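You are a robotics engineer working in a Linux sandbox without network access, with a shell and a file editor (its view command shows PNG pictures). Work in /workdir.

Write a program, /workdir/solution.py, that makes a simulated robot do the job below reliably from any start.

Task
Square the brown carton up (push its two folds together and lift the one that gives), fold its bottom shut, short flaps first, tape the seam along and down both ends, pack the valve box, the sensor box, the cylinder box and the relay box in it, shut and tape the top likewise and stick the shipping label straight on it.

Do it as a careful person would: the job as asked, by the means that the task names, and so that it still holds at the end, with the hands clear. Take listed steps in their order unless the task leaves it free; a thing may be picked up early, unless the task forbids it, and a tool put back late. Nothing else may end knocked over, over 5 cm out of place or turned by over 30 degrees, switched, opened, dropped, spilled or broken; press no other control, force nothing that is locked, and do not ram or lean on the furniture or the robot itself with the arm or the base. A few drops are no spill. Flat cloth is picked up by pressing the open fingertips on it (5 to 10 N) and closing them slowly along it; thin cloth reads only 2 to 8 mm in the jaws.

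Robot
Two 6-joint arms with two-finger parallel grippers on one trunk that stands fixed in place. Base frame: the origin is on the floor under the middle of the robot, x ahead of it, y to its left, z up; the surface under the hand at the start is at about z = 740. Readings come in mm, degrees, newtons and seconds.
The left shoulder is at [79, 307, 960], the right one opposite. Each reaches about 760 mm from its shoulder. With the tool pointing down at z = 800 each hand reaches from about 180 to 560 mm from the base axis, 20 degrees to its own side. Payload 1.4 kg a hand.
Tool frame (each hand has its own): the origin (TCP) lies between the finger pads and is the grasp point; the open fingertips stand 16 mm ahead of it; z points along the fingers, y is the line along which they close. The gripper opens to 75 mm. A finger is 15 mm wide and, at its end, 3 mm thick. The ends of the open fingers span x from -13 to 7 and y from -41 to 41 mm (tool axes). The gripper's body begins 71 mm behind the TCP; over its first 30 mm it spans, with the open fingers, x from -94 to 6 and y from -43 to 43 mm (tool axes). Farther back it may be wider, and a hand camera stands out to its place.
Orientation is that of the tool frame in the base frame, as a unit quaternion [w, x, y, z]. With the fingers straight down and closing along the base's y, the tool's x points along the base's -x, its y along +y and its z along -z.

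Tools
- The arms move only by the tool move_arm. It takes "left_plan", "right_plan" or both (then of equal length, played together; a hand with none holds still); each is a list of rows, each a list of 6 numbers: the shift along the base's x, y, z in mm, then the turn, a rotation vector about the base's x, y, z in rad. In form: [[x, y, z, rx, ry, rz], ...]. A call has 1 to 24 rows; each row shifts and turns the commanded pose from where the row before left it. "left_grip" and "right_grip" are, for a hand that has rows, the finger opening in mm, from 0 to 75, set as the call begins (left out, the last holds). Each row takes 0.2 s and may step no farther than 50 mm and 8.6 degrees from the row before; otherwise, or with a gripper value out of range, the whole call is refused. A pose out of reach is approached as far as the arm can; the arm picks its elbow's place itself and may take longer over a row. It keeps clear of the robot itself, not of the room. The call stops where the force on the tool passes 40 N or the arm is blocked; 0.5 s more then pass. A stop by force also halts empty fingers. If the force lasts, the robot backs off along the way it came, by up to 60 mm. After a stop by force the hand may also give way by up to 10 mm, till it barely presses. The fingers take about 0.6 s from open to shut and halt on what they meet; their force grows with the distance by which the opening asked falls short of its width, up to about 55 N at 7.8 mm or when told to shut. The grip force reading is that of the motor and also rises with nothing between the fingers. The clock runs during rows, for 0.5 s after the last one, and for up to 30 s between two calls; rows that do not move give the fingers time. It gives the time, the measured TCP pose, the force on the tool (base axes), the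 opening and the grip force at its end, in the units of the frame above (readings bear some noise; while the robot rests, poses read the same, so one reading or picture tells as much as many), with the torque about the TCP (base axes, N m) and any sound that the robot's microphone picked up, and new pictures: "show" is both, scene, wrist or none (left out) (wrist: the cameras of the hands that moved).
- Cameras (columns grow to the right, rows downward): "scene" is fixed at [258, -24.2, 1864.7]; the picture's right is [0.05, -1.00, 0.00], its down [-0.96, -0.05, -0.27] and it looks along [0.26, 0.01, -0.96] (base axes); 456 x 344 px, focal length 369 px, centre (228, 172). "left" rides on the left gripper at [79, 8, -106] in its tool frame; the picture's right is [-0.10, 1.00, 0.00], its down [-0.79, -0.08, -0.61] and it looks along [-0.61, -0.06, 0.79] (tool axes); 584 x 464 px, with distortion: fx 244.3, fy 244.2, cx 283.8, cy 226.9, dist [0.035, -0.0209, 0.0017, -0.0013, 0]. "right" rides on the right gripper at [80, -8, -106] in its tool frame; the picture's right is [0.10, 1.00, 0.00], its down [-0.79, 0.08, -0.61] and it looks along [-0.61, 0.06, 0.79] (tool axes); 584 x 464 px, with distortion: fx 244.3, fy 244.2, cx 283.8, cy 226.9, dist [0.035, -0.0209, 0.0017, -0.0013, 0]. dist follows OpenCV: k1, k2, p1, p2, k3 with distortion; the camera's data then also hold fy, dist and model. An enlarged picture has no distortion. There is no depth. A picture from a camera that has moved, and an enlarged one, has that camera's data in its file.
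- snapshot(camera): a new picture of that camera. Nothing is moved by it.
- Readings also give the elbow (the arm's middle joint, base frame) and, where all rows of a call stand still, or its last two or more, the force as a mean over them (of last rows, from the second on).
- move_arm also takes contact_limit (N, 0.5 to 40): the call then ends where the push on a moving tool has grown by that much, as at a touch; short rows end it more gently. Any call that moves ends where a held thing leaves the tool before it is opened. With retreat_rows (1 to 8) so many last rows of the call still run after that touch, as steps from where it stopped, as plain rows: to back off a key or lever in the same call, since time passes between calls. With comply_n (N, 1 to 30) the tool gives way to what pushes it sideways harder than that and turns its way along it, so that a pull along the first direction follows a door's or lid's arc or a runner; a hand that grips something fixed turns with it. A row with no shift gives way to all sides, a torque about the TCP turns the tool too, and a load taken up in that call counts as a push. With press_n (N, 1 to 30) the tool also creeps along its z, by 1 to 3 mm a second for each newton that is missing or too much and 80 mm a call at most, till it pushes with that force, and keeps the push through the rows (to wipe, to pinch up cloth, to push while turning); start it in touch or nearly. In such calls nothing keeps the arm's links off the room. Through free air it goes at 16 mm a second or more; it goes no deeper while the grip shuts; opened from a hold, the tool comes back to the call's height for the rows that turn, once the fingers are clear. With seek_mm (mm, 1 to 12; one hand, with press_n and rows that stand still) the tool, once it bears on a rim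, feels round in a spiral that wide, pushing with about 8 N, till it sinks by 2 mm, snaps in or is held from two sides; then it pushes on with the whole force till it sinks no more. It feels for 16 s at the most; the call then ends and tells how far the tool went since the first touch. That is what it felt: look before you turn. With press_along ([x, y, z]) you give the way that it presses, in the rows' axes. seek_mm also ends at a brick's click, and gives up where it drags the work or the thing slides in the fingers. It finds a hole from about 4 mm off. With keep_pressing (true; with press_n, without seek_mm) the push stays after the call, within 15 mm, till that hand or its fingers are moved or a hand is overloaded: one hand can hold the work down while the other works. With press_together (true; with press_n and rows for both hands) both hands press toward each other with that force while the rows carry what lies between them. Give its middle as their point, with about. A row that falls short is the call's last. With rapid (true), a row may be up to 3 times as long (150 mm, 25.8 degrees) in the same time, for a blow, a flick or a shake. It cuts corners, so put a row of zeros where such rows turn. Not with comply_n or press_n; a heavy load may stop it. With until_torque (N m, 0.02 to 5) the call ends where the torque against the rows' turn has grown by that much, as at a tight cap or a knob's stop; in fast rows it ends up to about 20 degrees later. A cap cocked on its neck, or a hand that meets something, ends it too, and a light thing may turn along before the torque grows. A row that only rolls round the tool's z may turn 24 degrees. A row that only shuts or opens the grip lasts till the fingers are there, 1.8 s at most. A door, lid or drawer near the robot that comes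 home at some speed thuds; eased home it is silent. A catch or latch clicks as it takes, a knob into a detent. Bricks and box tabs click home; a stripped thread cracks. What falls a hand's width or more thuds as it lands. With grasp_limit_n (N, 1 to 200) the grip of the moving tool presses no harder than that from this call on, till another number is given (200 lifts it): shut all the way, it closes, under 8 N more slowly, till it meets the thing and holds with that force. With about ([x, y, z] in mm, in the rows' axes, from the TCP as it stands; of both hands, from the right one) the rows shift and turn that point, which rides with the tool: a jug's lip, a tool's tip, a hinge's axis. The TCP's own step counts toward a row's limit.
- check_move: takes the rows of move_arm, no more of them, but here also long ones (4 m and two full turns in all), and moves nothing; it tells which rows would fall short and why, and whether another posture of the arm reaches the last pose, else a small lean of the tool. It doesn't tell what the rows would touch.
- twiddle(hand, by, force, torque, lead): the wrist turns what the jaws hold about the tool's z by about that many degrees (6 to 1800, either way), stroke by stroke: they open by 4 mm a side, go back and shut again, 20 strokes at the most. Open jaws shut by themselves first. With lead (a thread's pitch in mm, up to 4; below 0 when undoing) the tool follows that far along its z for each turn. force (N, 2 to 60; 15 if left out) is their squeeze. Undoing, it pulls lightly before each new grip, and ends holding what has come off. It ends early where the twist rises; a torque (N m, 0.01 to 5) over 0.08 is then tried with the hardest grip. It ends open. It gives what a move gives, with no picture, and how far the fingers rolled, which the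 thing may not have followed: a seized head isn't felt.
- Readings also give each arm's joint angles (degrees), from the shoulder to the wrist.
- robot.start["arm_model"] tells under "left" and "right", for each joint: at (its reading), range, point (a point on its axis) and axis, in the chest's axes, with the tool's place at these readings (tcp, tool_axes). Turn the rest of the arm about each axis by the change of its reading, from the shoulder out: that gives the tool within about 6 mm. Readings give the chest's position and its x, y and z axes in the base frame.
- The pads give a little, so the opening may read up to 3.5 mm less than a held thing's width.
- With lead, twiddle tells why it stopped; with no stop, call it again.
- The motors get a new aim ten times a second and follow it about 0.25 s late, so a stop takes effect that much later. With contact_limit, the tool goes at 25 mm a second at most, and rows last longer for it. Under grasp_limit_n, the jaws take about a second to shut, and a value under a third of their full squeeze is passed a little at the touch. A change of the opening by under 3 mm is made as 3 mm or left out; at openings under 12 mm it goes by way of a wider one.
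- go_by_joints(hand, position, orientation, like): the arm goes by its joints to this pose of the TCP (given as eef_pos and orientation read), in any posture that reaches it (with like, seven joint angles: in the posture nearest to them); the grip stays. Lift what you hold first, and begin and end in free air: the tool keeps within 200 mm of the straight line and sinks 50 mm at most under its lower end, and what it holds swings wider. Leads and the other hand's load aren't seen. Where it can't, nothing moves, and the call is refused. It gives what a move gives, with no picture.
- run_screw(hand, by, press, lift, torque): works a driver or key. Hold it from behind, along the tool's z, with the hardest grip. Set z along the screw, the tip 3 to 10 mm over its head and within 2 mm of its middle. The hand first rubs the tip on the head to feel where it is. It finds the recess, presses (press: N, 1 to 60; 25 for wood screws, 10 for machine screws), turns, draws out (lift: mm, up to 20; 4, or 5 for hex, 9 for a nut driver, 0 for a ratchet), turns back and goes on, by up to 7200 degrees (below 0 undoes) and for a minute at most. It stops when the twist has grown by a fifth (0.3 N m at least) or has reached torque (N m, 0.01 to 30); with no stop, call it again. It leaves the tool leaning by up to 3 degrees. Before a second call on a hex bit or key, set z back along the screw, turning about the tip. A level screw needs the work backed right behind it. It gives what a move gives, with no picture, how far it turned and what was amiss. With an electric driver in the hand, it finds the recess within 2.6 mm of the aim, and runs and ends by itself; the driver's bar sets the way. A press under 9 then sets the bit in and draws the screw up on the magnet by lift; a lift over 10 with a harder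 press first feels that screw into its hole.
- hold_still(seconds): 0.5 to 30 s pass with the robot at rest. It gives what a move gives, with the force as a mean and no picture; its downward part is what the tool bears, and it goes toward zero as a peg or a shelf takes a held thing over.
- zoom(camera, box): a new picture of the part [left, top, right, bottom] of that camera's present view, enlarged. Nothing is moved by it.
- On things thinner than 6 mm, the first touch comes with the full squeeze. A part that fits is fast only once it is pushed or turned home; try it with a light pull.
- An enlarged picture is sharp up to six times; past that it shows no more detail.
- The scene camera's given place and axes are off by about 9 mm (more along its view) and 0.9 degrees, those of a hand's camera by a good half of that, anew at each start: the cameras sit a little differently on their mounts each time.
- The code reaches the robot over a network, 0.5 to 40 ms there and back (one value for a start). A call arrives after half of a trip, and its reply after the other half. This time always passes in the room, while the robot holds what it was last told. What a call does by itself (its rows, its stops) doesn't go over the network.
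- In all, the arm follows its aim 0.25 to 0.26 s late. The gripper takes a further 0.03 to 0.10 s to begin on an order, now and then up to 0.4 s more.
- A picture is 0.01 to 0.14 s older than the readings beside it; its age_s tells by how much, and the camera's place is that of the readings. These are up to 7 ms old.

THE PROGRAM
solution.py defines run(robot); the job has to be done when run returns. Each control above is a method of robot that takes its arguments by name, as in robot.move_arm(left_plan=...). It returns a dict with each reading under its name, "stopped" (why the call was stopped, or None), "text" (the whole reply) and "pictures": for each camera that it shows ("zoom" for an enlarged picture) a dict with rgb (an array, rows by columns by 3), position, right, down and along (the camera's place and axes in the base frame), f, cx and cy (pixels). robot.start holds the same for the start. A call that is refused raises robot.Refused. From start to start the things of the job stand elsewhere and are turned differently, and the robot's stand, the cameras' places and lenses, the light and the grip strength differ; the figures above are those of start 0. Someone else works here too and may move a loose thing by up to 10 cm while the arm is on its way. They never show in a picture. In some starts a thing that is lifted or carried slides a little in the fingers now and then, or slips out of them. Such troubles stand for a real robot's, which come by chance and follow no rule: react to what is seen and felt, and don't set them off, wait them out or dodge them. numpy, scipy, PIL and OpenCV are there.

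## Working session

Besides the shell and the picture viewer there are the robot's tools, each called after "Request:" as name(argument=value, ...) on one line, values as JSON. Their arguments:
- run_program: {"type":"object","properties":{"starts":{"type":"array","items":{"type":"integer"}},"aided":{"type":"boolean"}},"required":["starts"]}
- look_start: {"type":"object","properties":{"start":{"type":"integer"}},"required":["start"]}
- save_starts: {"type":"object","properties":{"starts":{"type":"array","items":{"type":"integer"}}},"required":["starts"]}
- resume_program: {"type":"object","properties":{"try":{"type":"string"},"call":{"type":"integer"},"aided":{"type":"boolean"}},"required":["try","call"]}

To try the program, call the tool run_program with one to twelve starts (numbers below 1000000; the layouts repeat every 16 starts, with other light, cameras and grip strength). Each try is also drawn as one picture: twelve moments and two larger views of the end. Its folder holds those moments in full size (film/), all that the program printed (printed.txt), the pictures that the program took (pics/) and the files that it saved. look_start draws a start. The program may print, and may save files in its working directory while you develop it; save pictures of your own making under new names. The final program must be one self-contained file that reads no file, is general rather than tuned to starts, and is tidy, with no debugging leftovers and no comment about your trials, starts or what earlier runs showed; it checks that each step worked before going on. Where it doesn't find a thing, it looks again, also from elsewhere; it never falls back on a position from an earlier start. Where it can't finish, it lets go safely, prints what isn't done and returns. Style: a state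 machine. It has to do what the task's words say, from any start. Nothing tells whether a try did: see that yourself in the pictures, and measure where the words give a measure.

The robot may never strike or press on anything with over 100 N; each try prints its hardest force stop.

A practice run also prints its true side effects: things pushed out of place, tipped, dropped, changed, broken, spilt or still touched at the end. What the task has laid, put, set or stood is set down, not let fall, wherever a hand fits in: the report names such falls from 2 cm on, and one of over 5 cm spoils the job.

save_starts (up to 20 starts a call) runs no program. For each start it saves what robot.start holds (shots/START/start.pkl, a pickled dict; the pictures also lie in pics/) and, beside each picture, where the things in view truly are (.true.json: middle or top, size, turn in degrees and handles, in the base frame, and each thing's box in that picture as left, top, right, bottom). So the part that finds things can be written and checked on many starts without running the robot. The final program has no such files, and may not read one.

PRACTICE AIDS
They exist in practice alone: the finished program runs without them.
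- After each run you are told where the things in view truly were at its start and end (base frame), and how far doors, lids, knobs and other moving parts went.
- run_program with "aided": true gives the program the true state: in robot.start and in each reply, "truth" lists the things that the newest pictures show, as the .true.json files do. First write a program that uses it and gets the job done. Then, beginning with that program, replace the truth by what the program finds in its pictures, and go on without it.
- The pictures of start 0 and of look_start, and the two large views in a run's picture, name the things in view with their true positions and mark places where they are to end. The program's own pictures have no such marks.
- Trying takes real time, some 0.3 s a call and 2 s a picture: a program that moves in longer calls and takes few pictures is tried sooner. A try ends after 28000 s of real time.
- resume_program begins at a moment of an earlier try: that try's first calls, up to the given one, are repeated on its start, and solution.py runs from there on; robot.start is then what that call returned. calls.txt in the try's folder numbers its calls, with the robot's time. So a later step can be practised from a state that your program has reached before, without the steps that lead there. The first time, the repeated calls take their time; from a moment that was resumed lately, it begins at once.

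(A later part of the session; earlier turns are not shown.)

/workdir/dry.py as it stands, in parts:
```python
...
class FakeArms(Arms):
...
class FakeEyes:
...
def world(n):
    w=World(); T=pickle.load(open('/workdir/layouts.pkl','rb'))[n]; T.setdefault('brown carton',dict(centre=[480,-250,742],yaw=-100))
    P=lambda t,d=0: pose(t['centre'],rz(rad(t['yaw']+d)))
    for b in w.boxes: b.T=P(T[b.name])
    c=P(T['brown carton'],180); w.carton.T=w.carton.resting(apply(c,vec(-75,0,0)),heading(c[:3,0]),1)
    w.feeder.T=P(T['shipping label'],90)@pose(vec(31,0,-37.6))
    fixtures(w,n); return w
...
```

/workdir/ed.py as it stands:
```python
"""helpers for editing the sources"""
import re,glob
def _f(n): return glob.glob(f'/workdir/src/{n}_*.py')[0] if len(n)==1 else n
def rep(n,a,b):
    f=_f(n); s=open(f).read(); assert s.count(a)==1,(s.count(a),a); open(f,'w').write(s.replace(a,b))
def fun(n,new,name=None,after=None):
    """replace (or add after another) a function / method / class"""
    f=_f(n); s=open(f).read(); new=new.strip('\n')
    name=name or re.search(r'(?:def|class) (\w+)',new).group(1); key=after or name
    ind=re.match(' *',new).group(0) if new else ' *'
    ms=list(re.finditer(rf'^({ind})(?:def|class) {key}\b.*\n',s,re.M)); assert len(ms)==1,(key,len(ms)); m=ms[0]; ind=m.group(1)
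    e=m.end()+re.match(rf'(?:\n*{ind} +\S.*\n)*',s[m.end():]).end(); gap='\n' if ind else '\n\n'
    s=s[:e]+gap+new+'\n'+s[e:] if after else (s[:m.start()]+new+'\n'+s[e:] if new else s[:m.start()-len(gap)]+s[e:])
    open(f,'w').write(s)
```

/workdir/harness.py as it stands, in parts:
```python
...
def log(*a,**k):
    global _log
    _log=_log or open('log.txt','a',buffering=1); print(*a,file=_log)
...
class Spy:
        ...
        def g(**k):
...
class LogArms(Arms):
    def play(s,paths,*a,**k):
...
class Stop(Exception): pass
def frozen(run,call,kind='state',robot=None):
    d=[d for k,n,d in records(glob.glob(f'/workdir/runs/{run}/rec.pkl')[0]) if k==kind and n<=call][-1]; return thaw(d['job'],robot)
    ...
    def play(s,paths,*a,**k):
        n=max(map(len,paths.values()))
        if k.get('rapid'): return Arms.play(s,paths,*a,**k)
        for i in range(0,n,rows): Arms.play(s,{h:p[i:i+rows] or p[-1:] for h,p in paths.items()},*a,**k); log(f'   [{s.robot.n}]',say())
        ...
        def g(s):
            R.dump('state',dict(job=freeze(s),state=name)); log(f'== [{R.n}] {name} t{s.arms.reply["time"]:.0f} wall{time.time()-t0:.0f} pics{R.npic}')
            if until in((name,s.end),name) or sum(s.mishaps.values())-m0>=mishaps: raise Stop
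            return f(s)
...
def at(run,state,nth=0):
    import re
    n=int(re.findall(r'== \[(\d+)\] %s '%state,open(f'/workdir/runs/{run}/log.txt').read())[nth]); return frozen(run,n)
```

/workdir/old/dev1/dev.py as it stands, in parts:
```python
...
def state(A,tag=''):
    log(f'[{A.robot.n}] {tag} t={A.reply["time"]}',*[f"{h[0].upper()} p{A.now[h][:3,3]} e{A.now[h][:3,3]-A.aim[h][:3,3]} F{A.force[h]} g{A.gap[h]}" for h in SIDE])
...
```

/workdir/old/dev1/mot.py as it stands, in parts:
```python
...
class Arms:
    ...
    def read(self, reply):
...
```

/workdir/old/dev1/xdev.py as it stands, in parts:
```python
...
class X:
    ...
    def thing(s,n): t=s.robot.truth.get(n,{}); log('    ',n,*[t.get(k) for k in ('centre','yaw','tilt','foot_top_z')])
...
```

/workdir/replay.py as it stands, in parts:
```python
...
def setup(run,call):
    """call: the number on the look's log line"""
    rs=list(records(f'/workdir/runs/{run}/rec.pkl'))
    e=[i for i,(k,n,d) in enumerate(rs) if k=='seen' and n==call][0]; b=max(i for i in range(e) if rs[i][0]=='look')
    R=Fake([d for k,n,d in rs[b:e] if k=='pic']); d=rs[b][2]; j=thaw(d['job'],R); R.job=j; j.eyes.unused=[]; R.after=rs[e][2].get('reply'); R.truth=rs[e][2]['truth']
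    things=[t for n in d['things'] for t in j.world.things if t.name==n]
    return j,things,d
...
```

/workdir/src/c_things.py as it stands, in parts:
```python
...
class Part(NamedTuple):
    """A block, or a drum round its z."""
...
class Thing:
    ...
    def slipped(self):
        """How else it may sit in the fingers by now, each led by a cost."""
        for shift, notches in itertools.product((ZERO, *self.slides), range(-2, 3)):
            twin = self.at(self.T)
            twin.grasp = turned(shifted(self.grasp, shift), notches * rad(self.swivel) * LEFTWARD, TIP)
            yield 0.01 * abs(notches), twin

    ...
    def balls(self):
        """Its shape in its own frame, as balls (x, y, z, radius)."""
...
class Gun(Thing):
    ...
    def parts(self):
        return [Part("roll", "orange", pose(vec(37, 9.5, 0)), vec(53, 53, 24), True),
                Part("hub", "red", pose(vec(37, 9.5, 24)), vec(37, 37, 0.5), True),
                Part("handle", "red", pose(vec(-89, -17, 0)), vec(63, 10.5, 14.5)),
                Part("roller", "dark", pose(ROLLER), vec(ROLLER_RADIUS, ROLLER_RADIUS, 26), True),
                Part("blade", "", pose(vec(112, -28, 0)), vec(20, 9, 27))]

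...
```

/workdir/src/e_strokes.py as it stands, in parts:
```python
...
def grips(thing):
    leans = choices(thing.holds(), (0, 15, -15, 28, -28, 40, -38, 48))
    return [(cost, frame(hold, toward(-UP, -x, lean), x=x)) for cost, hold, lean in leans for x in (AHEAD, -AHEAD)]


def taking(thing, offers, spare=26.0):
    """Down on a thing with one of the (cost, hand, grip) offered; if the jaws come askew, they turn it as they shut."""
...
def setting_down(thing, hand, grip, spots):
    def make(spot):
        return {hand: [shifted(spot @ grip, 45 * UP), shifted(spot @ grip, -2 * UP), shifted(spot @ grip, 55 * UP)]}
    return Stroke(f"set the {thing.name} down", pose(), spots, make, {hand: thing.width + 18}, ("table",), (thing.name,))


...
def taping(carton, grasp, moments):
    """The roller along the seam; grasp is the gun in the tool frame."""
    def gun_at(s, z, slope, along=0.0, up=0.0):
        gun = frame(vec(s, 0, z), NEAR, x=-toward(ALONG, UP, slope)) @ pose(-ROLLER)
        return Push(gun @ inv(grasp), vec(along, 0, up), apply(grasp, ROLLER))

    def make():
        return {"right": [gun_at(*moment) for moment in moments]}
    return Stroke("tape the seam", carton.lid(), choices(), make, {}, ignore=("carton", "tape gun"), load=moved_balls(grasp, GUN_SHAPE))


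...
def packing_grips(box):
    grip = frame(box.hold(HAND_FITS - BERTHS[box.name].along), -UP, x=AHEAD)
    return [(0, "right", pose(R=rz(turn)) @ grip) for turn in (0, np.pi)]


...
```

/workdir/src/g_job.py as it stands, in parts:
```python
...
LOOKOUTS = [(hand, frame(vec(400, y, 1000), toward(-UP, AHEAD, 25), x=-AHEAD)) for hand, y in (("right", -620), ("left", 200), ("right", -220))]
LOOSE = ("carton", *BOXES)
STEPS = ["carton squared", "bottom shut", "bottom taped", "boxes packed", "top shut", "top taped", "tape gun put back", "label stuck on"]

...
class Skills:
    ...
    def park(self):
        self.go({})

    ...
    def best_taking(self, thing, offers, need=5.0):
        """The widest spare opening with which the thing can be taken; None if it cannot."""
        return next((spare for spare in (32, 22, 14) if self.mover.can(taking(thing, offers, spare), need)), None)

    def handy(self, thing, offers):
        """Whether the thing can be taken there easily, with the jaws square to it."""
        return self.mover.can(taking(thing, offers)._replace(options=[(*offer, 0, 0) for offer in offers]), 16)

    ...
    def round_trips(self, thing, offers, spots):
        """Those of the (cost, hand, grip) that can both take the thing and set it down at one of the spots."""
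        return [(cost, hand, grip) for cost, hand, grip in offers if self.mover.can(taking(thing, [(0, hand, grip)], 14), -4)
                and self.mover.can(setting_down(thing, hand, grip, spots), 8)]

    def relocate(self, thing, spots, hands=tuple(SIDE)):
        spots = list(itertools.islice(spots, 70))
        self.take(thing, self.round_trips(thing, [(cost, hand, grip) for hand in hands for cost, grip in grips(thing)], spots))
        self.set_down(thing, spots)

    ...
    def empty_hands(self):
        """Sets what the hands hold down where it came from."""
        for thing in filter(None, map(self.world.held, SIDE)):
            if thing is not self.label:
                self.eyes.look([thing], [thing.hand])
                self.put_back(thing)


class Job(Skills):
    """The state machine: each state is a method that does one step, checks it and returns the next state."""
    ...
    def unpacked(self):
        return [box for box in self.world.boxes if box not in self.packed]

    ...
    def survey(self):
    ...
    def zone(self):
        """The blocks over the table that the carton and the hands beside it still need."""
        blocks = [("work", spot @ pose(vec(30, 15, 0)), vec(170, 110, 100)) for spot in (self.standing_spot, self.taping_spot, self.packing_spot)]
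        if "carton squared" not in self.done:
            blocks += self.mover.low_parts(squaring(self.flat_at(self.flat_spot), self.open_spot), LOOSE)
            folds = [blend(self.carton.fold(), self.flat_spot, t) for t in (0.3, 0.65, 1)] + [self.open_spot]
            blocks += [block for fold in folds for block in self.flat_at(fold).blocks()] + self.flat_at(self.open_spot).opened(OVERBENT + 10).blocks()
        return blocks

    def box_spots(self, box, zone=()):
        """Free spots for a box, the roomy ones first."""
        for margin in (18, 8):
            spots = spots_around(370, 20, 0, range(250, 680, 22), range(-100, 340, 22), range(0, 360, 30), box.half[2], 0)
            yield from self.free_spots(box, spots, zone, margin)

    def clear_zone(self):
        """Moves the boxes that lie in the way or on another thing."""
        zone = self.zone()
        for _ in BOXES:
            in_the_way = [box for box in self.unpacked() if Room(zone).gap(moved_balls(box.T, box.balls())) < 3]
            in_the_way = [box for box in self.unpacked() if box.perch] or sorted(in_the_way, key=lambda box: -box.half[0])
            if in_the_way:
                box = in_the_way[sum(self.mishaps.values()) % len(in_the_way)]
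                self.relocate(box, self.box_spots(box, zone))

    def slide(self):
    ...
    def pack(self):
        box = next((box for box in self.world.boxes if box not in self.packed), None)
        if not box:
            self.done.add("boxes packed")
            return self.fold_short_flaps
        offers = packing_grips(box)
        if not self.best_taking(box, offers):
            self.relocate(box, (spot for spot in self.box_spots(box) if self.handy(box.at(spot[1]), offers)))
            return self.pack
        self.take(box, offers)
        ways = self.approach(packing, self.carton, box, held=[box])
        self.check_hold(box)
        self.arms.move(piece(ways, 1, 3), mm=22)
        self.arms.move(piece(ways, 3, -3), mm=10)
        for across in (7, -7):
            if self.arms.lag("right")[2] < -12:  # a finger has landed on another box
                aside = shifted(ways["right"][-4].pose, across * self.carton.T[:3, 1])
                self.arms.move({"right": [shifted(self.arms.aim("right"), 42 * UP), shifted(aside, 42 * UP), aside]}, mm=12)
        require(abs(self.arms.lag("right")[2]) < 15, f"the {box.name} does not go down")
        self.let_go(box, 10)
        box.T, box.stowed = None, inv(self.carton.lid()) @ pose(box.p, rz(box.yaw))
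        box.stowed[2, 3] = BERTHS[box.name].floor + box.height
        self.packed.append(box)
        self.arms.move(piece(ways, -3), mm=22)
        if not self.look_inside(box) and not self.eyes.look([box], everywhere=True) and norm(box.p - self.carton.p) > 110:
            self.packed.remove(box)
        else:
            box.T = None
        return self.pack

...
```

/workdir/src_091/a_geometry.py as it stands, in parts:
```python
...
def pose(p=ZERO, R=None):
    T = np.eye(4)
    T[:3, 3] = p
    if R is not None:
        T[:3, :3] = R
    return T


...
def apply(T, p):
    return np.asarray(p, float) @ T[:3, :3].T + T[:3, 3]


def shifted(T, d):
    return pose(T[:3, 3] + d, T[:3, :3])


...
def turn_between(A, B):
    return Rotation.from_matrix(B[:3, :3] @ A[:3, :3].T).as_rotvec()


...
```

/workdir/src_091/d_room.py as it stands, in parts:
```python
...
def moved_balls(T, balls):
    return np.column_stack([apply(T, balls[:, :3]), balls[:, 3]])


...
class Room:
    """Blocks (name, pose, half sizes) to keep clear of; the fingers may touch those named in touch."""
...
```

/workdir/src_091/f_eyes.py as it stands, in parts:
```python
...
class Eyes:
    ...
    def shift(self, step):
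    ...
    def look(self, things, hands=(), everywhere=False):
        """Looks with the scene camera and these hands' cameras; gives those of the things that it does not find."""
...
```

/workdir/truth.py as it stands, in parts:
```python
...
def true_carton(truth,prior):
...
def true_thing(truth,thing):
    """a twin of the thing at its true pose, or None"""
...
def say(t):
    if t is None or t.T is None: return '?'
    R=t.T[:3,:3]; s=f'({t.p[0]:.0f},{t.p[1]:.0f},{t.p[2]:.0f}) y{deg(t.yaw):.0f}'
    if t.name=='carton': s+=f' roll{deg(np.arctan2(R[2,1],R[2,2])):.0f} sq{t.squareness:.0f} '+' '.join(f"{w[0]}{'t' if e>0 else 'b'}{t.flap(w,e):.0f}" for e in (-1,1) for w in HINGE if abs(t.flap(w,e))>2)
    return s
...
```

View /workdir/v/a.png

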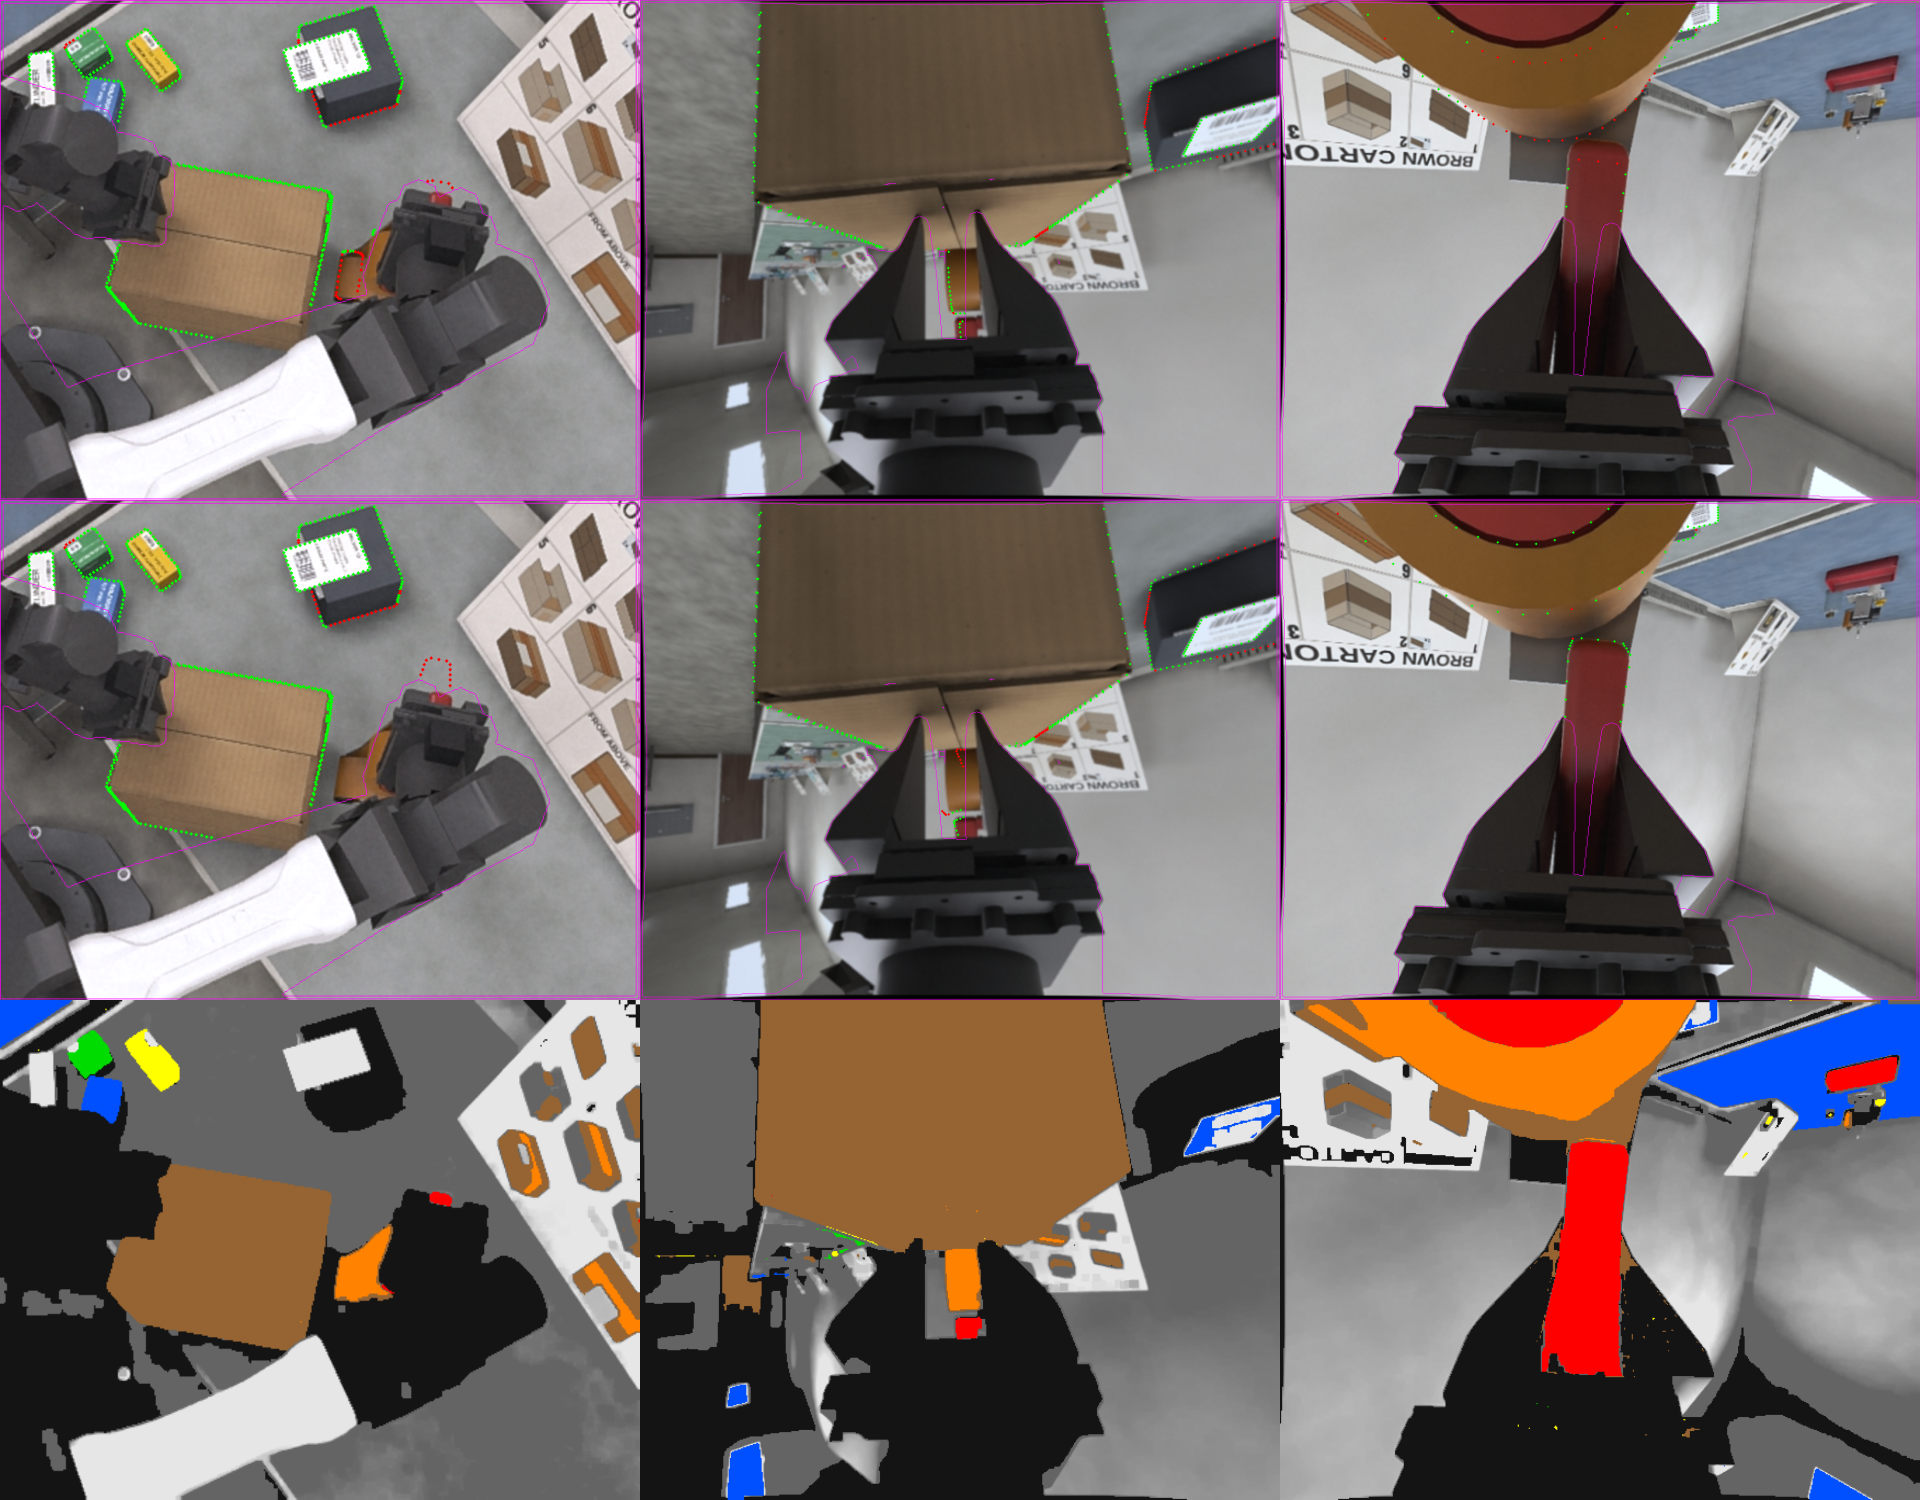

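```bash
cd /workdir && cat > gunlooks.py <<'E'
from replay import *
import re
from multiprocessing import Pool
def one(a):
    run,call=a; out=[]
    for variant in VAR:
        variant(); j,things,d=setup(run,call); g0=j.gun.grasp.copy(); t0=time.process_time()
        miss=j.eyes.look(things,d['hands']); T=j.arms.robot.truth; c=true_carton(T,j.carton); g=true_thing(T,j.gun)
        if not(c and g): return ''
        e=apply(inv(j.carton.lid())@j.gun.T,ROLLER)-apply(inv(c.lid())@g.T,ROLLER)
        out.append(f'{e.round().astype(int)} turn{deg(turn_between(g0,j.gun.grasp))[1]:.0f} %d/%d'%j.eyes.tally.get('tape gun',(0,0))+(' MISS' if miss else '')+f' {time.process_time()-t0:.0f}s')
    return f'{run[:3]}_{run[9:]} {call} '+' | '.join(out)
base=Gun.parts
def v0(): Gun.parts=base
def colours(roll,roller):
    def v():
        Gun.parts=lambda s:[p._replace(colour={'roll':roll,'roller':roller}.get(p.name,p.colour)) if s.hand else p for p in base(s)]
    return v
VAR=[v0,colours('brown','brown'),colours('orange','orange')] if len(sys.argv)<2 else [v0]
cases=[(f.split('/')[1],int(n)) for f in sorted(glob.glob('runs/%s_*/log.txt'%(sys.argv[1] if len(sys.argv)>1 else '09[01]'))) for n in re.findall(r'\[(\d+)\] look lr .*tape gun',open(f).read())]
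with Pool(2) as p:
    for l in p.imap(one,cases): print(re.sub(r'\[ ','[',re.sub(' +',' ',l)))
E
timeout 570 ./py gunlooks.py
```

```text
090_16 184 [-2 -3 1] turn-3 113/166 8s | [-2 0 1] turn-2 127/161 8s | [-2 0 0] turn-1 126/163 8s
090_16 246 [-1 1 -1] turn-1 109/163 9s | [1 1 2] turn-1 128/164 8s | [-1 1 -1] turn-1 132/163 8s
090_16 573 [-2 0 -2] turn-0 110/171 6s | [-1 -1 0] turn-1 120/164 6s | [-2 0 -2] turn-0 125/170 6s
090_17 170 [-3 2 -1] turn-2 126/173 7s | [-2 2 -1] turn-2 134/171 6s | [-2 2 -1] turn-2 134/172 6s
090_17 496 [-4 4 1] turn-0 122/158 5s | [-2 2 2] turn-1 136/161 1s | [-2 2 1] turn-1 133/165 5s
090_18 159 [0 2 0] turn-1 143/179 6s | [0 2 1] turn-1 147/175 1s | [0 3 0] turn-1 146/179 6s
090_18 487 [-2 1 -1] turn-1 137/172 5s | [-2 1 0] turn-1 130/173 6s | [-2 3 -1] turn-1 134/173 6s
090_18 547 [-2 3 -2] turn-0 131/174 5s | [-2 1 -1] turn-1 134/163 5s | [-2 2 -2] turn-0 128/167 5s
090_18 623 [-3 2 -1] turn-0 132/175 6s | [-2 1 0] turn-1 132/174 5s | [-3 3 -1] turn0 130/177 5s
090_19 185 [3 0 0] turn-1 173/221 6s | [4 0 0] turn-1 170/201 1s | [2 1 0] turn-1 163/202 5s
090_19 515 [0 1 1] turn-0 177/217 5s | [0 0 1] turn-1 176/203 1s | [-1 1 1] turn-0 168/201 1s
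090_20 185 [2 2 0] turn-1 135/169 6s | [1 2 -1] turn-1 134/169 6s | [2 3 0] turn-1 135/169 6s
090_20 504 [1 0 1] turn-1 144/198 6s | [1 0 0] turn-1 142/178 6s | [1 0 1] turn-1 140/178 6s
090_21 159 [0 1 0] turn-1 174/218 6s | [-1 1 0] turn-1 165/199 1s | [-1 2 -1] turn-1 162/200 6s
090_21 485 [-4 0 -1] turn-1 168/209 5s | [-4 0 0] turn-1 157/189 1s | [-4 1 -1] turn-1 155/192 5s
090_23 173 [0 1 0] turn-1 121/157 6s | [-1 0 1] turn-1 135/156 1s | [-1 0 0] turn-1 139/154 1s
090_23 232 [3 1 1] turn-1 119/160 6s | [1 -1 1] turn-1 133/154 1s | [0 0 1] turn-1 137/156 1s
090_23 291 [3 0 1] turn-1 113/156 6s | [1 -1 1] turn-1 131/153 1s | [1 -1 0] turn-1 129/152 1s
090_24 242 [-7 4 -3] turn-0 130/187 6s | [-3 1 -1] turn-2 143/172 1s | [-7 3 -3] turn-0 150/175 1s
090_27 181 [-2 1 -1] turn-2 148/186 5s | [-2 1 -1] turn-2 156/188 1s | [-2 1 -1] turn-2 147/188 5s
090_27 493 [4 2 1] turn-1 143/183 5s | [0 2 0] turn-1 165/195 1s | [1 2 0] turn-1 140/180 5s
090_31 170 [-3 0 -1] turn-2 139/181 6s | [-3 0 -1] turn-2 146/168 1s | [-3 2 -1] turn-1 136/167 6s
090_31 520 [-3 -1 0] turn-1 136/177 5s | [-4 0 0] turn-1 143/163 1s | [-4 0 0] turn-1 129/165 5s
091_16 185 [1 -3 2] turn-6 125/167 6s | [0 -2 2] turn-6 121/156 6s | [-1 -1 -1] turn-6 137/163 6s
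091_16 272 [0 0 0] turn-2 113/164 6s | [1 -1 2] turn-3 122/164 6s | [0 0 -1] turn-2 126/165 6s
091_20 193 [3 -1 -1] turn-1 141/177 6s | [3 -2 -1] turn-2 142/175 6s | [3 -1 -1] turn-1 141/176 6s
091_20 480 [2 -1 1] turn-1 138/188 5s | [1 -1 0] turn-1 138/172 5s | [2 -1 1] turn-1 132/167 5s
091_22 204 [-1 1 1] turn-1 149/185 6s | [-1 1 1] turn-1 159/181 1s | [-2 2 1] turn-1 143/182 6s
091_22 504 [-1 2 -1] turn-1 141/185 6s | [0 1 1] turn-1 140/172 6s | [-1 2 -1] turn-0 134/173 6s
091_23 177 [0 2 0] turn-1 120/156 6s | [-1 1 0] turn-2 135/157 1s | [-2 2 0] turn-1 139/157 1s
091_23 506 [1 1 0] turn-1 113/154 5s | [-1 -1 0] turn-2 131/152 1s | [-2 0 -1] turn-1 137/154 1s
091_24 189 [-6 4 -2] turn0 128/184 6s | [-2 1 -1] turn-1 140/165 1s | [-5 4 -2] turn0 147/171 1s
091_24 546 [-4 6 -2] turn-0 122/177 5s | [-1 3 0] turn-1 136/164 1s | [-3 5 -2] turn-0 140/164 1s
091_25 183 [-3 4 -1] turn-0 129/170 6s | [0 3 0] turn-1 134/155 1s | [-3 4 -2] turn-0 131/159 1s
091_25 471 [-3 3 -1] turn-0 136/174 5s | [-3 2 1] turn-1 142/160 1s | [-4 3 -1] turn-0 133/165 5s
091_26 185 [-2 50 4] turn17 59/85 6s | [1 -1 1] turn-1 89/111 6s | [0 0 -1] turn-0 92/119 6s
091_26 229 [-10 48 0] turn15 70/100 6s | [-3 -2 -1] turn-3 111/137 7s | [-2 -2 -2] turn-2 112/138 8s
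091_26 286 [-5 1 -3] turn1 84/123 7s | [-1 0 -2] turn1 103/125 1s | [-1 -1 -2] turn1 99/122 8s
091_26 598 [-3 6 -2] turn1 75/111 8s | [0 0 1] turn-1 100/113 1s | [-1 0 0] turn-1 92/111 1s
091_28 176 [2 -1 1] turn-0 134/162 8s | [2 -2 1] turn-1 131/161 8s | [1 -2 1] turn-1 131/159 1s
091_28 493 [1 -1 1] turn-1 121/159 7s | [0 -2 1] turn-1 128/158 7s | [0 -1 1] turn-1 136/159 1s
091_29 178 [-5 6 -1] turn-0 179/194 1s | [-4 4 0] turn-2 168/182 1s | [-5 7 -1] turn0 170/179 1s
091_30 158 [0 0 1] turn-1 121/156 8s | [0 -1 2] turn-1 124/156 8s | [0 -1 1] turn-1 137/164 8s
091_30 458 [2 0 0] turn-1 110/154 7s | [1 -1 0] turn-1 122/154 7s | [0 0 0] turn-1 128/154 1s
```

```bash
cd /workdir && cat > e1.py <<'E'
from ed import *
rep('c','''        return [Part("roll", "orange", pose(vec(37, 9.5, 0)), vec(53, 53, 24), True),''','''        roll, roller = ("brown", "brown") if self.hand else ("orange", "dark")  # held up, the roll gleams and tape covers the roller
        return [Part("roll", roll, pose(vec(37, 9.5, 0)), vec(53, 53, 24), True),''')
rep('c','''Part("roller", "dark", pose''','''Part("roller", roller, pose''')
rep('c','''            yield 0.01 * abs(notches), twin''','''            yield 0.02 * (abs(notches) + shift.any()), twin''')
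E
./py e1.py; cat > t1.py <<'E'
from harness import *
for n in (239,253):
    j=frozen('091_start28',n); print([f'{b.name} {say(b)}' for b in j.world.boxes],say(j.world.feeder))
    b=j.world.boxes[0]; offers=packing_grips(b); print(j.best_taking(b,offers))
    spots=list(itertools.islice((s for s in j.box_spots(b) if j.handy(b.at(s[1]),offers)),70)); print(len(spots),[say(b.at(s[1])) for s in spots[:4]])
    o=[(cost, hand, grip) for hand in SIDE for cost, grip in grips(b)]
    print(sum(j.mover.can(taking(b,[(0,h,g)],14),-4) for c,h,g in o),sum(j.mover.can(setting_down(b,h,g,spots),8) for c,h,g in o),len(j.round_trips(b,o,spots)))
E
./py t1.py
```

```text
['valve box (336,144,758) y30', 'sensor box (660,171,754) y47', 'cylinder box (339,54,756) y29', 'relay box (465,176,757) y41'] (529,-0,777) y31
None
0 []
64 0 0
['valve box (333,147,758) y34', 'sensor box (660,172,754) y48', 'cylinder box (337,55,756) y30', 'relay box (465,175,757) y45'] (529,-0,777) y31
None
2 ['(382,-12,758) y150', '(382,-12,758) y-30']
61 44 29
```

```bash
cd /workdir && cat dry.py
```

```text
"""offline dry run of the job with perfect arms and eyes"""
import sys,time,pickle; sys.path.insert(0,'/workdir/src')
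import g_job as J
from g_job import *
from facts import *
np.set_printoptions(precision=0,suppress=True,linewidth=200)
def soft(c,m):
    if not c and m.startswith(('no ','cannot','the carton stands')) and 'tape came' not in m: raise Trouble(m)
J.require=soft
class Robot:
    class Refused(Exception): pass
class FakeArms(Arms):
    def __init__(s):
        s.robot=Robot(); s.offset={h:np.zeros(6) for h in SIDE}; s.lead=dict(s.offset); s.trim=dict(s.offset); s.weight={h:(0,ZERO) for h in SIDE}
        s.goal={'left':Push(frame(vec(295,410,1000),-UP,x=-AHEAD)),'right':Push(frame(vec(322,-229,955),-UP,x=-AHEAD))}; s.sent={h:ik(h,s.aim(h))[0] for h in SIDE}; s.g={h:75 for h in SIDE}; s.t=0; s.n=0; s.heard='rip snap'
    def q(s,h): return ik(h,s.aim(h))[0]
    def opening(s,h):
        t=s.world.held(h); return max(s.g[h],t.width if t else 0)
    def play(s,paths,grip=None,rapid=False,**o):
        for h,p in paths.items():
            for g in p: s.sent[h]=s.command(h,as_push(g))
        s.g.update(grip or {}); n=max(map(len,paths.values())); s.t+=.2*n+.55*(1+n//24)+(.8 if o else 0); s.n+=1
    def wait(s,t=.5): s.t+=t
    def grip(s,*a): return Arms.grip(s,*a) or 6
class FakeEyes:
    def __init__(s,w,A): s.w,s.A,s.n=w,A,0
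    def look(s,things,hands=(),reach=0,**k):
        s.n+=1+len(hands)
        for t in s.w.things:
            if t.hand: t.T=s.A.now(t.hand)@t.grasp
        return []
    def __getattr__(s,n): return lambda *a,**k: True
def world(n):
    w=World(); T=pickle.load(open('/workdir/layouts.pkl','rb'))[n]; T.setdefault('brown carton',dict(centre=[480,-250,742],yaw=-100))
    P=lambda t,d=0: pose(t['centre'],rz(rad(t['yaw']+d)))
    for b in w.boxes: b.T=P(T[b.name])
    c=P(T['brown carton'],180); w.carton.T=w.carton.resting(apply(c,vec(-75,0,0)),heading(c[:3,0]),1)
    w.feeder.T=P(T['shipping label'],90)@pose(vec(31,0,-37.6))
    fixtures(w,n); return w
def go(n,verbose=False):
    w=world(n); A=FakeArms(); A.world=w; E=FakeEyes(w,A); j=Job(A,w,E); out=[]; t0=time.process_time()
    def xy(T): return f'({T[0,3]:.0f},{T[1,3]:.0f},{deg(heading(T[:3,0])):.0f})'
    while j.state and len(out)<70:
        name=j.state.__name__; t=time.process_time(); s=A.t; j.step=(name,j.end,len(j.packed)); j.visits[j.step]+=1
        try: j.state=j.state()
        except Trouble as e:
            out.append(f'!!{name}: {e}')
            if verbose: import traceback; traceback.print_exc()
            break
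        out.append(name)
        if verbose: print(name,f'cpu {time.process_time()-t:.1f} sim {A.t-s:.1f}',[o for o in (j.chosen or []) if np.ndim(o)==0])
    c=Counter(out)
    print(n,*[k[0]+xy(getattr(j,k+'_spot')) for k in ('flat','open','standing','taping','packing') if getattr(j,k+'_spot') is not None],f"pack {c['pack']-5} gun {c['fetch_gun']-2}/{c['return_gun']-1} sim {A.t:.0f} calls {A.n} pics {E.n} cpu {time.process_time()-t0:.0f}",out[-1],flush=True)
    return j
if __name__=='__main__':
    ns=[int(a) for a in sys.argv[1:]] or range(16)
    if len(ns)==1: go(ns[0],True)
    else:
        import multiprocessing as mp
        def f(n): go(n)
        with mp.get_context('fork').Pool(2) as p: p.map(f,ns,1)
```

```bash
cd /workdir && cat > e1.py <<'E'
from ed import *
rep('g','''            self.relocate(box, (spot for spot in self.box_spots(box) if self.handy(box.at(spot[1]), offers)))
            return self.pack
''','''            self.hand_over(box, offers)
            return self.pack
''')
fun('g','''
    def hand_over(self, box, offers):
        """Sets a box where the right hand can take it as offered; if other boxes fill that room, one of them goes instead."""
        spots = list(itertools.islice((spot for spot in self.box_spots(box) if self.handy(box.at(spot[1]), offers)), 70))
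        in_the_way = [other for other in self.boxes_in([BOTH_REACH]) if other is not box]
        if in_the_way and len(spots) < 1 + 8 * self.mishaps[self.step]:
            box = min(in_the_way, key=lambda other: norm(other.p - BOTH_REACH[1][:3, 3]))
            spots = self.box_spots(box, [BOTH_REACH, *self.zone()])
        self.relocate(box, spots)
''',after='pack')
fun('g','''
    def clear_zone(self):
        """Moves the boxes that lie in the way or on another thing."""
        zone = self.zone()
        for _ in BOXES:
            in_the_way = [box for box in self.unpacked() if box.perch] or sorted(self.boxes_in(zone), key=lambda box: -box.half[0])
            if in_the_way:
                box = in_the_way[sum(self.mishaps.values()) % len(in_the_way)]
                self.relocate(box, self.box_spots(box, zone))
''')
fun('g','''
    def boxes_in(self, zone):
        return [box for box in self.unpacked() if Room(zone).gap(moved_balls(box.T, box.balls())) < 3]
''',after='box_spots')
rep('g','''        blocks = [("work", spot @ pose(vec(30, 15, 0)), vec(170, 110, 100)) for spot in (self.standing_spot, self.taping_spot, self.packing_spot)]
''','''        spots = [self.packing_spot] + [self.standing_spot, self.taping_spot] * (self.end == BOTTOM)
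        blocks = [("work", spot @ pose(vec(30, 15, 0)), vec(170, 110, 100)) for spot in spots]
''')
rep('g','''LOOSE = ("carton", *BOXES)
''','''BOTH_REACH = ("hand-over", pose(vec(385, 0, TABLE)), vec(70, 65, 100))
LOOSE = ("carton", *BOXES)
''')
E
./py e1.py; cat > stress.py <<'E'
"""dry runs with a loose thing moved at a random moment: stress.py first last"""
from dry import *
import os,copy
def surveyed(n):
    w=world(n); A=FakeArms(); A.world=w; j=Job(A,w,FakeEyes(w,A)); j.step=('survey',-1,0); j.state=j.survey(); return j
def shove(j,t,rng):
    for _ in range(200):
        a=rng.uniform(0,7); T=shifted(t.T,rng.uniform(50,100)*vec(np.cos(a),np.sin(a),0)); B=moved_balls(T,t.balls())
        if Room(j.world.blocks(),ignore=(t.name,'table')).gap(B)>12 and B[:,0].min()>j.world.near+15 and B[:,1].max()<j.world.left-15:
            d=T[:2,3]-t.p[:2]; t.T=T; return f'{t.name} by {d} to {T[:2,3]}'
def run(seed):
    n=seed%16; rng=np.random.default_rng(seed); j=copy.deepcopy(S[n]); w=j.world; t0=time.process_time()
    kind=rng.choice(['box','box','gun','flat','early']); when={'box':('pack',1,rng.integers(4)),'gun':('fetch_gun',*[(-1,0),(1,4)][rng.integers(2)]),'flat':('slide',-1,0),'early':('slide',-1,0)}[kind]; what=None; out=[]
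    while j.state and len(out)<80:
        j.step=(j.state.__name__,j.end,len(j.packed)); j.visits[j.step]+=1
        if j.step==when and what is None: what=shove(j,{'box':w.boxes[when[2]%4],'gun':w.gun,'flat':w.carton,'early':w.boxes[rng.integers(4)]}[kind],rng) or '-'
        try: j.state=j.state()
        except Trouble as e:
            out.append(f'!!{j.step[0]}: {e}'); j.mishaps[j.step]+=1
            if j.mishaps[j.step]>2: break
            try: j.park(); j.empty_hands()
            except Trouble as e: out.append(f'!!recover {e}'); break
        out.append(j.step[0])
    bad=[o for o in out if o[0]=='!']
    if bad or j.state: print(seed,n,kind,what,'FAILED' if j.state else 'ok',set(bad) or Counter(out).most_common(1),flush=True)
    return not j.state
if __name__=='__main__':
    import multiprocessing as mp
    seeds=range(int(sys.argv[1]),int(sys.argv[2])) if len(sys.argv)==3 else [int(s) for s in sys.argv[1].split(',')]
    with mp.get_context('fork').Pool(2) as p: ns=sorted({s%16 for s in seeds}); S=dict(zip(ns,p.map(surveyed,ns,1)))
    with mp.get_context('fork').Pool(2) as p: r=p.map(run,seeds,1)
    print(sum(r),'of',len(r))
E
cat > solution.py <<'E'
import sys; sys.path.insert(0,'/workdir')
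from harness import play
def run(robot): play(robot,resume=('091_start16',562),until='fetch_gun',mishaps=3)
E
(timeout 1500 ./py stress.py 0 96 > stress.out 2>&1 &)
```

```text
(no output)
```

Request:
resume_program(try="091_start16", call=562, aided=true)

```text
start 16: the program ran to its end; ended at 943 s after 97 calls; force stops 0; side effects: none; picture: runs/092_start16/film.png
truly, at the start (base frame, mm): brown carton middle [520.0, -255.0, 742.0], turned -90.0 degrees; valve box middle [570.0, -93.0, 758.0], turned -175.0 degrees; brown carton inside top [475.0, -255.0, 818.0], turned -90.0 degrees; sensor box middle [627.0, 161.0, 754.0], turned 123.0 degrees; cylinder box middle [505.0, 33.0, 756.0], turned 67.0 degrees; relay box middle [389.0, 53.0, 757.0], turned -84.0 degrees; shipping label middle [665.0, -40.0, 815.0], turned -90.0 degrees; brown carton left bottom flap middle [435.0, -220.0, 748.0], turned to 0.0 degrees (shut 90.0, open 0.0); brown carton front bottom flap middle [431.0, -255.0, 742.0], turned to 0.0 degrees (shut 90.0, open 0.0); brown carton back bottom flap middle [431.0, -405.0, 751.0], turned to 0.0 degrees (shut 90.0, open 0.0); brown carton left wall middle [520.0, -220.0, 748.0], turned to 2.0 degrees (shut 90.0, open 0.0); brown carton back wall middle [520.0, -405.0, 751.0], turned to 178.0 degrees (shut 90.0, open 0.0); brown carton left top flap middle [605.0, -220.0, 748.0], turned to 0.0 degrees (shut 90.0, open 0.0); brown carton front top flap middle [609.0, -255.0, 742.0], turned to 0.0 degrees (shut 90.0, open 0.0); brown carton back top flap middle [609.0, -405.0, 751.0], turned to 0.0 degrees (shut 90.0, open 0.0)
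truly, at the end (base frame, mm): brown carton middle [499.0, -107.0, 793.0], turned -53.0 degrees; valve box middle [396.0, -184.0, 765.0], turned 127.0 degrees; brown carton inside top [438.0, -154.0, 748.0], turned -53.0 degrees; sensor box middle [480.0, -127.0, 760.0], turned -50.0 degrees; cylinder box middle [420.0, -136.0, 763.0], turned 128.0 degrees; relay box middle [472.0, -125.0, 790.0], turned 127.0 degrees; shipping label middle [665.0, -40.0, 815.0], turned -90.0 degrees
truly, parts that move: brown carton left bottom flap turns from 90 (shut) to 0 (open) degrees: 0 at the start, 0 to 172 on the way, 89.7 at the end; brown carton front bottom flap turns from 90 (shut) to 0 (open) degrees: 0 at the start, -0.5 to 90.5 on the way, 90 at the end; brown carton back bottom flap turns from 90 (shut) to 0 (open) degrees: 0 at the start, -10.4 to 90.8 on the way, 89.9 at the end; brown carton left wall turns from 90 (shut) to 0 (open) degrees: 2 at the start, 2 to 135 on the way, 88.7 at the end; brown carton back wall turns from 90 (shut) to 0 (open) degrees: 178 at the start, 45 to 178 on the way, 91.3 at the end; brown carton left top flap turns from 90 (shut) to 0 (open) degrees: 0 at the start, 0 to 172 on the way, 99.6 at the end; brown carton front top flap turns from 90 (shut) to 0 (open) degrees: 0 at the start, 0 to 14.1 on the way, 0.9 at the end; brown carton back top flap turns from 90 (shut) to 0 (open) degrees: 0 at the start, -0.7 to 13.4 on the way, 1.2 at the end
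fold_long_flaps: a flap did not fold
crease: the left flap was not pinched flat
crease: the left flap was not pinched flat
```

```bash
cd /workdir && ./lg 092_start16 576 700 | grep -v "search\|refuted\|back_off\|park\|approach" | sed 's/sq8. lb[0-9]* rb[0-9]* fb9. bb9.//' | cut -c1-150; cat stress.out
```

```text
 [576] push t858 L lag[-10 -2 -5] F[-8 -6 -7] g0.0 R lag[1 0 0] F[6 5 -1] g0.0 N10.7 got28 lever64 | (439,-160,792) y125 roll0  lt83 rt101 ft14 bt13
 [577] fold t859 L lag[-12 -9 -2] F[-2 -1 0] g0.0 R lag[8 4 2] F[2 2 -3] g0.0 | (440,-160,792) y125 roll0  lt83 rt101 ft9 bt5
 [578] fold t860 L lag[-10 -9 -5] F[0 -2 -2] g0.0 R lag[3 2 -1] F[1 2 -3] g0.0 | (439,-161,792) y125 roll0  lt83 rt100
!! fold_long_flaps: a flap did not fold
 [587] look lr cpu0.5 carton (445,-159,792) y125 roll0  lt95 rt93 ft5 err [5.6 2.1 0.1] [0 0.1 -0.3] 507/548;
 [591] look cpu0.2 tape gun (569,-646,769) y19 err ? 182/189;
 [592] look cpu0.2 carton (445,-158,792) y125 roll0  lt95 rt92 ft3 err ? 344/379;
== [592] crease t871 wall33 pics8
 [596] look r cpu0.3 carton (444,-158,792) y125 roll0  lt96 rt92 ft2 err [5.1 2.5 0.2] [0 0 -0.2] 278/278;
 [597] nudge t878 R lag[3 3 2] F[0 0 -6] g0.0 | (439,-161,792) y125 roll0  lt83 rt100
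 [598] nudge t880 R lag[6 -2 3] F[1 -1 -5] g0.0 | (448,-172,792) y125 roll0  lt83 rt104
 [599] nudge t882 R lag[0 0 -2] F[0 0 -1] g0.0 | (448,-172,792) y125 roll0  lt83 rt101
 [600] grip t884 R lag[-1 -1 -2] F[0 0 -1] g74.8 
 [603] look r cpu0.3 carton (453,-170,792) y125 roll0  lt96 rt92 ft2 err [5.2 2.1 0.2] [-0.2 0.1 0] 241/244;
 packed cylinder box True [6 4 -80] true [27 10 -83] y1 tilt3
== [603] crease t885 wall47 pics12
 [607] look r cpu0.3 carton (453,-170,793) y125 roll0  lt96 rt91 ft2 err [5.6 1.5 0.3] [-0.1 0 0.3] 278/284;
 [608] crease t891 R lag[-3 3 -2] F[0 1 -1] g66.0 | (448,-172,792) y125 roll0  lt132 rt101
 [609] grip t893 R lag[-4 6 -1] F[-1 1 -1] g30.2 | (445,-170,792) y125 roll0  lt142 rt101
 [610] grip t894 R lag[-4 8 -1] F[-1 2 -2] g60.0 | (446,-170,792) y125 roll0  lt130 rt101
 [611] crease t896 R lag[-2 3 2] F[-1 1 1] g60.0 | (446,-170,792) y125 roll0  lt100 rt101
!! crease: the left flap was not pinched flat
 [619] look lr cpu0.4 carton (450,-169,792) y125 roll0  lt96 rt90 err [4.1 0.8 0.1] [-0.1 0.1 0.1] 376/390;
 [623] look cpu0.2 tape gun (569,-646,769) y19 err ? 182/189;
 [624] look cpu0.2 carton (450,-168,792) y124 roll0  lt97 rt90 err ? 323/361;
 [630] look lr cpu0.5 carton (451,-171,792) y125 roll0 sq91 lb97 rb92 fb90 bb90 lt97 rt91 bt2 err [5.6 -0.9 0] [0 0 0.8] 382/407;
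 [631] carry t913 L lag[-2 2 -5] F[2 -4 1] g50.0 R lag[3 -1 1] F[-4 6 0] g0.0 | (445,-170,792) y125 roll0  lt100 rt100 bt2
 [632] carry t916 L lag[3 -2 1] F[2 -1 -1] g50.0 R lag[-1 0 0] F[0 0 0] g0.0 | (441,-157,792) y127 roll0  lt99 rt100 bt2
 [636] look lr cpu0.5 carton (447,-157,792) y128 roll0 sq91 lb97 rb92 fb90 bb90 lt97 rt91 err [6.1 -0.4 0.2] [0.2 0.1 0.5] 377/413;
== [636] crease t917 wall89 pics25
 [642] look r cpu0.3 carton (447,-155,792) y127 roll0  lt97 rt90 ft2 err [6.4 1.9 0.1] [0.1 0.2 -0.4] 298/307;
 [643] crease t929 R lag[-2 3 -2] F[0 1 -1] g66.0 | (441,-157,792) y127 roll0  lt133 rt100
 [644] grip t931 R lag[-4 5 -2] F[-1 1 -2] g29.8 | (439,-154,792) y127 roll0  lt142 rt100
 [645] grip t932 R lag[-4 7 -2] F[-1 1 -3] g59.8 | (439,-155,792) y127 roll0  lt129 rt100
 [646] crease t934 R lag[-1 3 1] F[0 1 0] g59.8 | (439,-155,792) y127 roll0  lt100 rt100
!! crease: the left flap was not pinched flat
 [654] look lr cpu0.5 carton (444,-154,792) y126 roll0  lt97 rt90 err [5.1 1.2 0.1] [0 0.1 -0.7] 373/398;
 [658] look cpu0.2 tape gun (569,-646,769) y19 err ? 182/189;
 [659] look cpu0.2 carton (444,-153,792) y127 roll0  lt98 rt90 err ? 324/361;
== [659] crease t943 wall118 pics32
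== [659] end t943 wall118 pics32
multiprocessing.pool.RemoteTraceback: 
"""
Traceback (most recent call last):
  File "/workdir/stress.py", line 17, in run
    try: j.state=j.state()
                 ~~~~~~~^^
  File "/workdir/src/g_job.py", line 354, in slide
    self.clear_zone()
    ~~~~~~~~~~~~~~~^^
  File "/workdir/src/g_job.py", line 345, in clear_zone
    self.relocate(box, self.box_spots(box, zone))
    ~~~~~~~~~~~~~^^^^^^^^^^^^^^^^^^^^^^^^^^^^^^^^
  File "/workdir/src/g_job.py", line 137, in relocate
    self.take(thing, self.round_trips(thing, [(cost, hand, grip) for hand in hands for cost, grip in grips(thing)], spots))
    ~~~~~~~~~^^^^^^^^^^^^^^^^^^^^^^^^^^^^^^^^^^^^^^^^^^^^^^^^^^^^^^^^^^^^^^^^^^^^^^^^^^^^^^^^^^^^^^^^^^^^^^^^^^^^^^^^^^^^^^
  File "/workdir/src/g_job.py", line 84, in take
    ways = self.approach(taking, thing, offers, self.best_taking(thing, offers) or 14)
  File "/workdir/src/g_job.py", line 65, in approach
    require(thing not in self.eyes.look([thing, *held], starts), f"the {thing.name} is not where it was")
                         ^^^^^^^^^^^^^^
AttributeError: 'bool' object has no attribute 'look'
"""

The above exception was the direct cause of the following exception:

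Traceback (most recent call last):
  File "/workdir/stress.py", line 31, in <module>
    with mp.get_context('fork').Pool(2) as p: r=p.map(run,seeds,1)
                                                ~~~~~^^^^^^^^^^^^^
AttributeError: 'bool' object has no attribute 'look'
```

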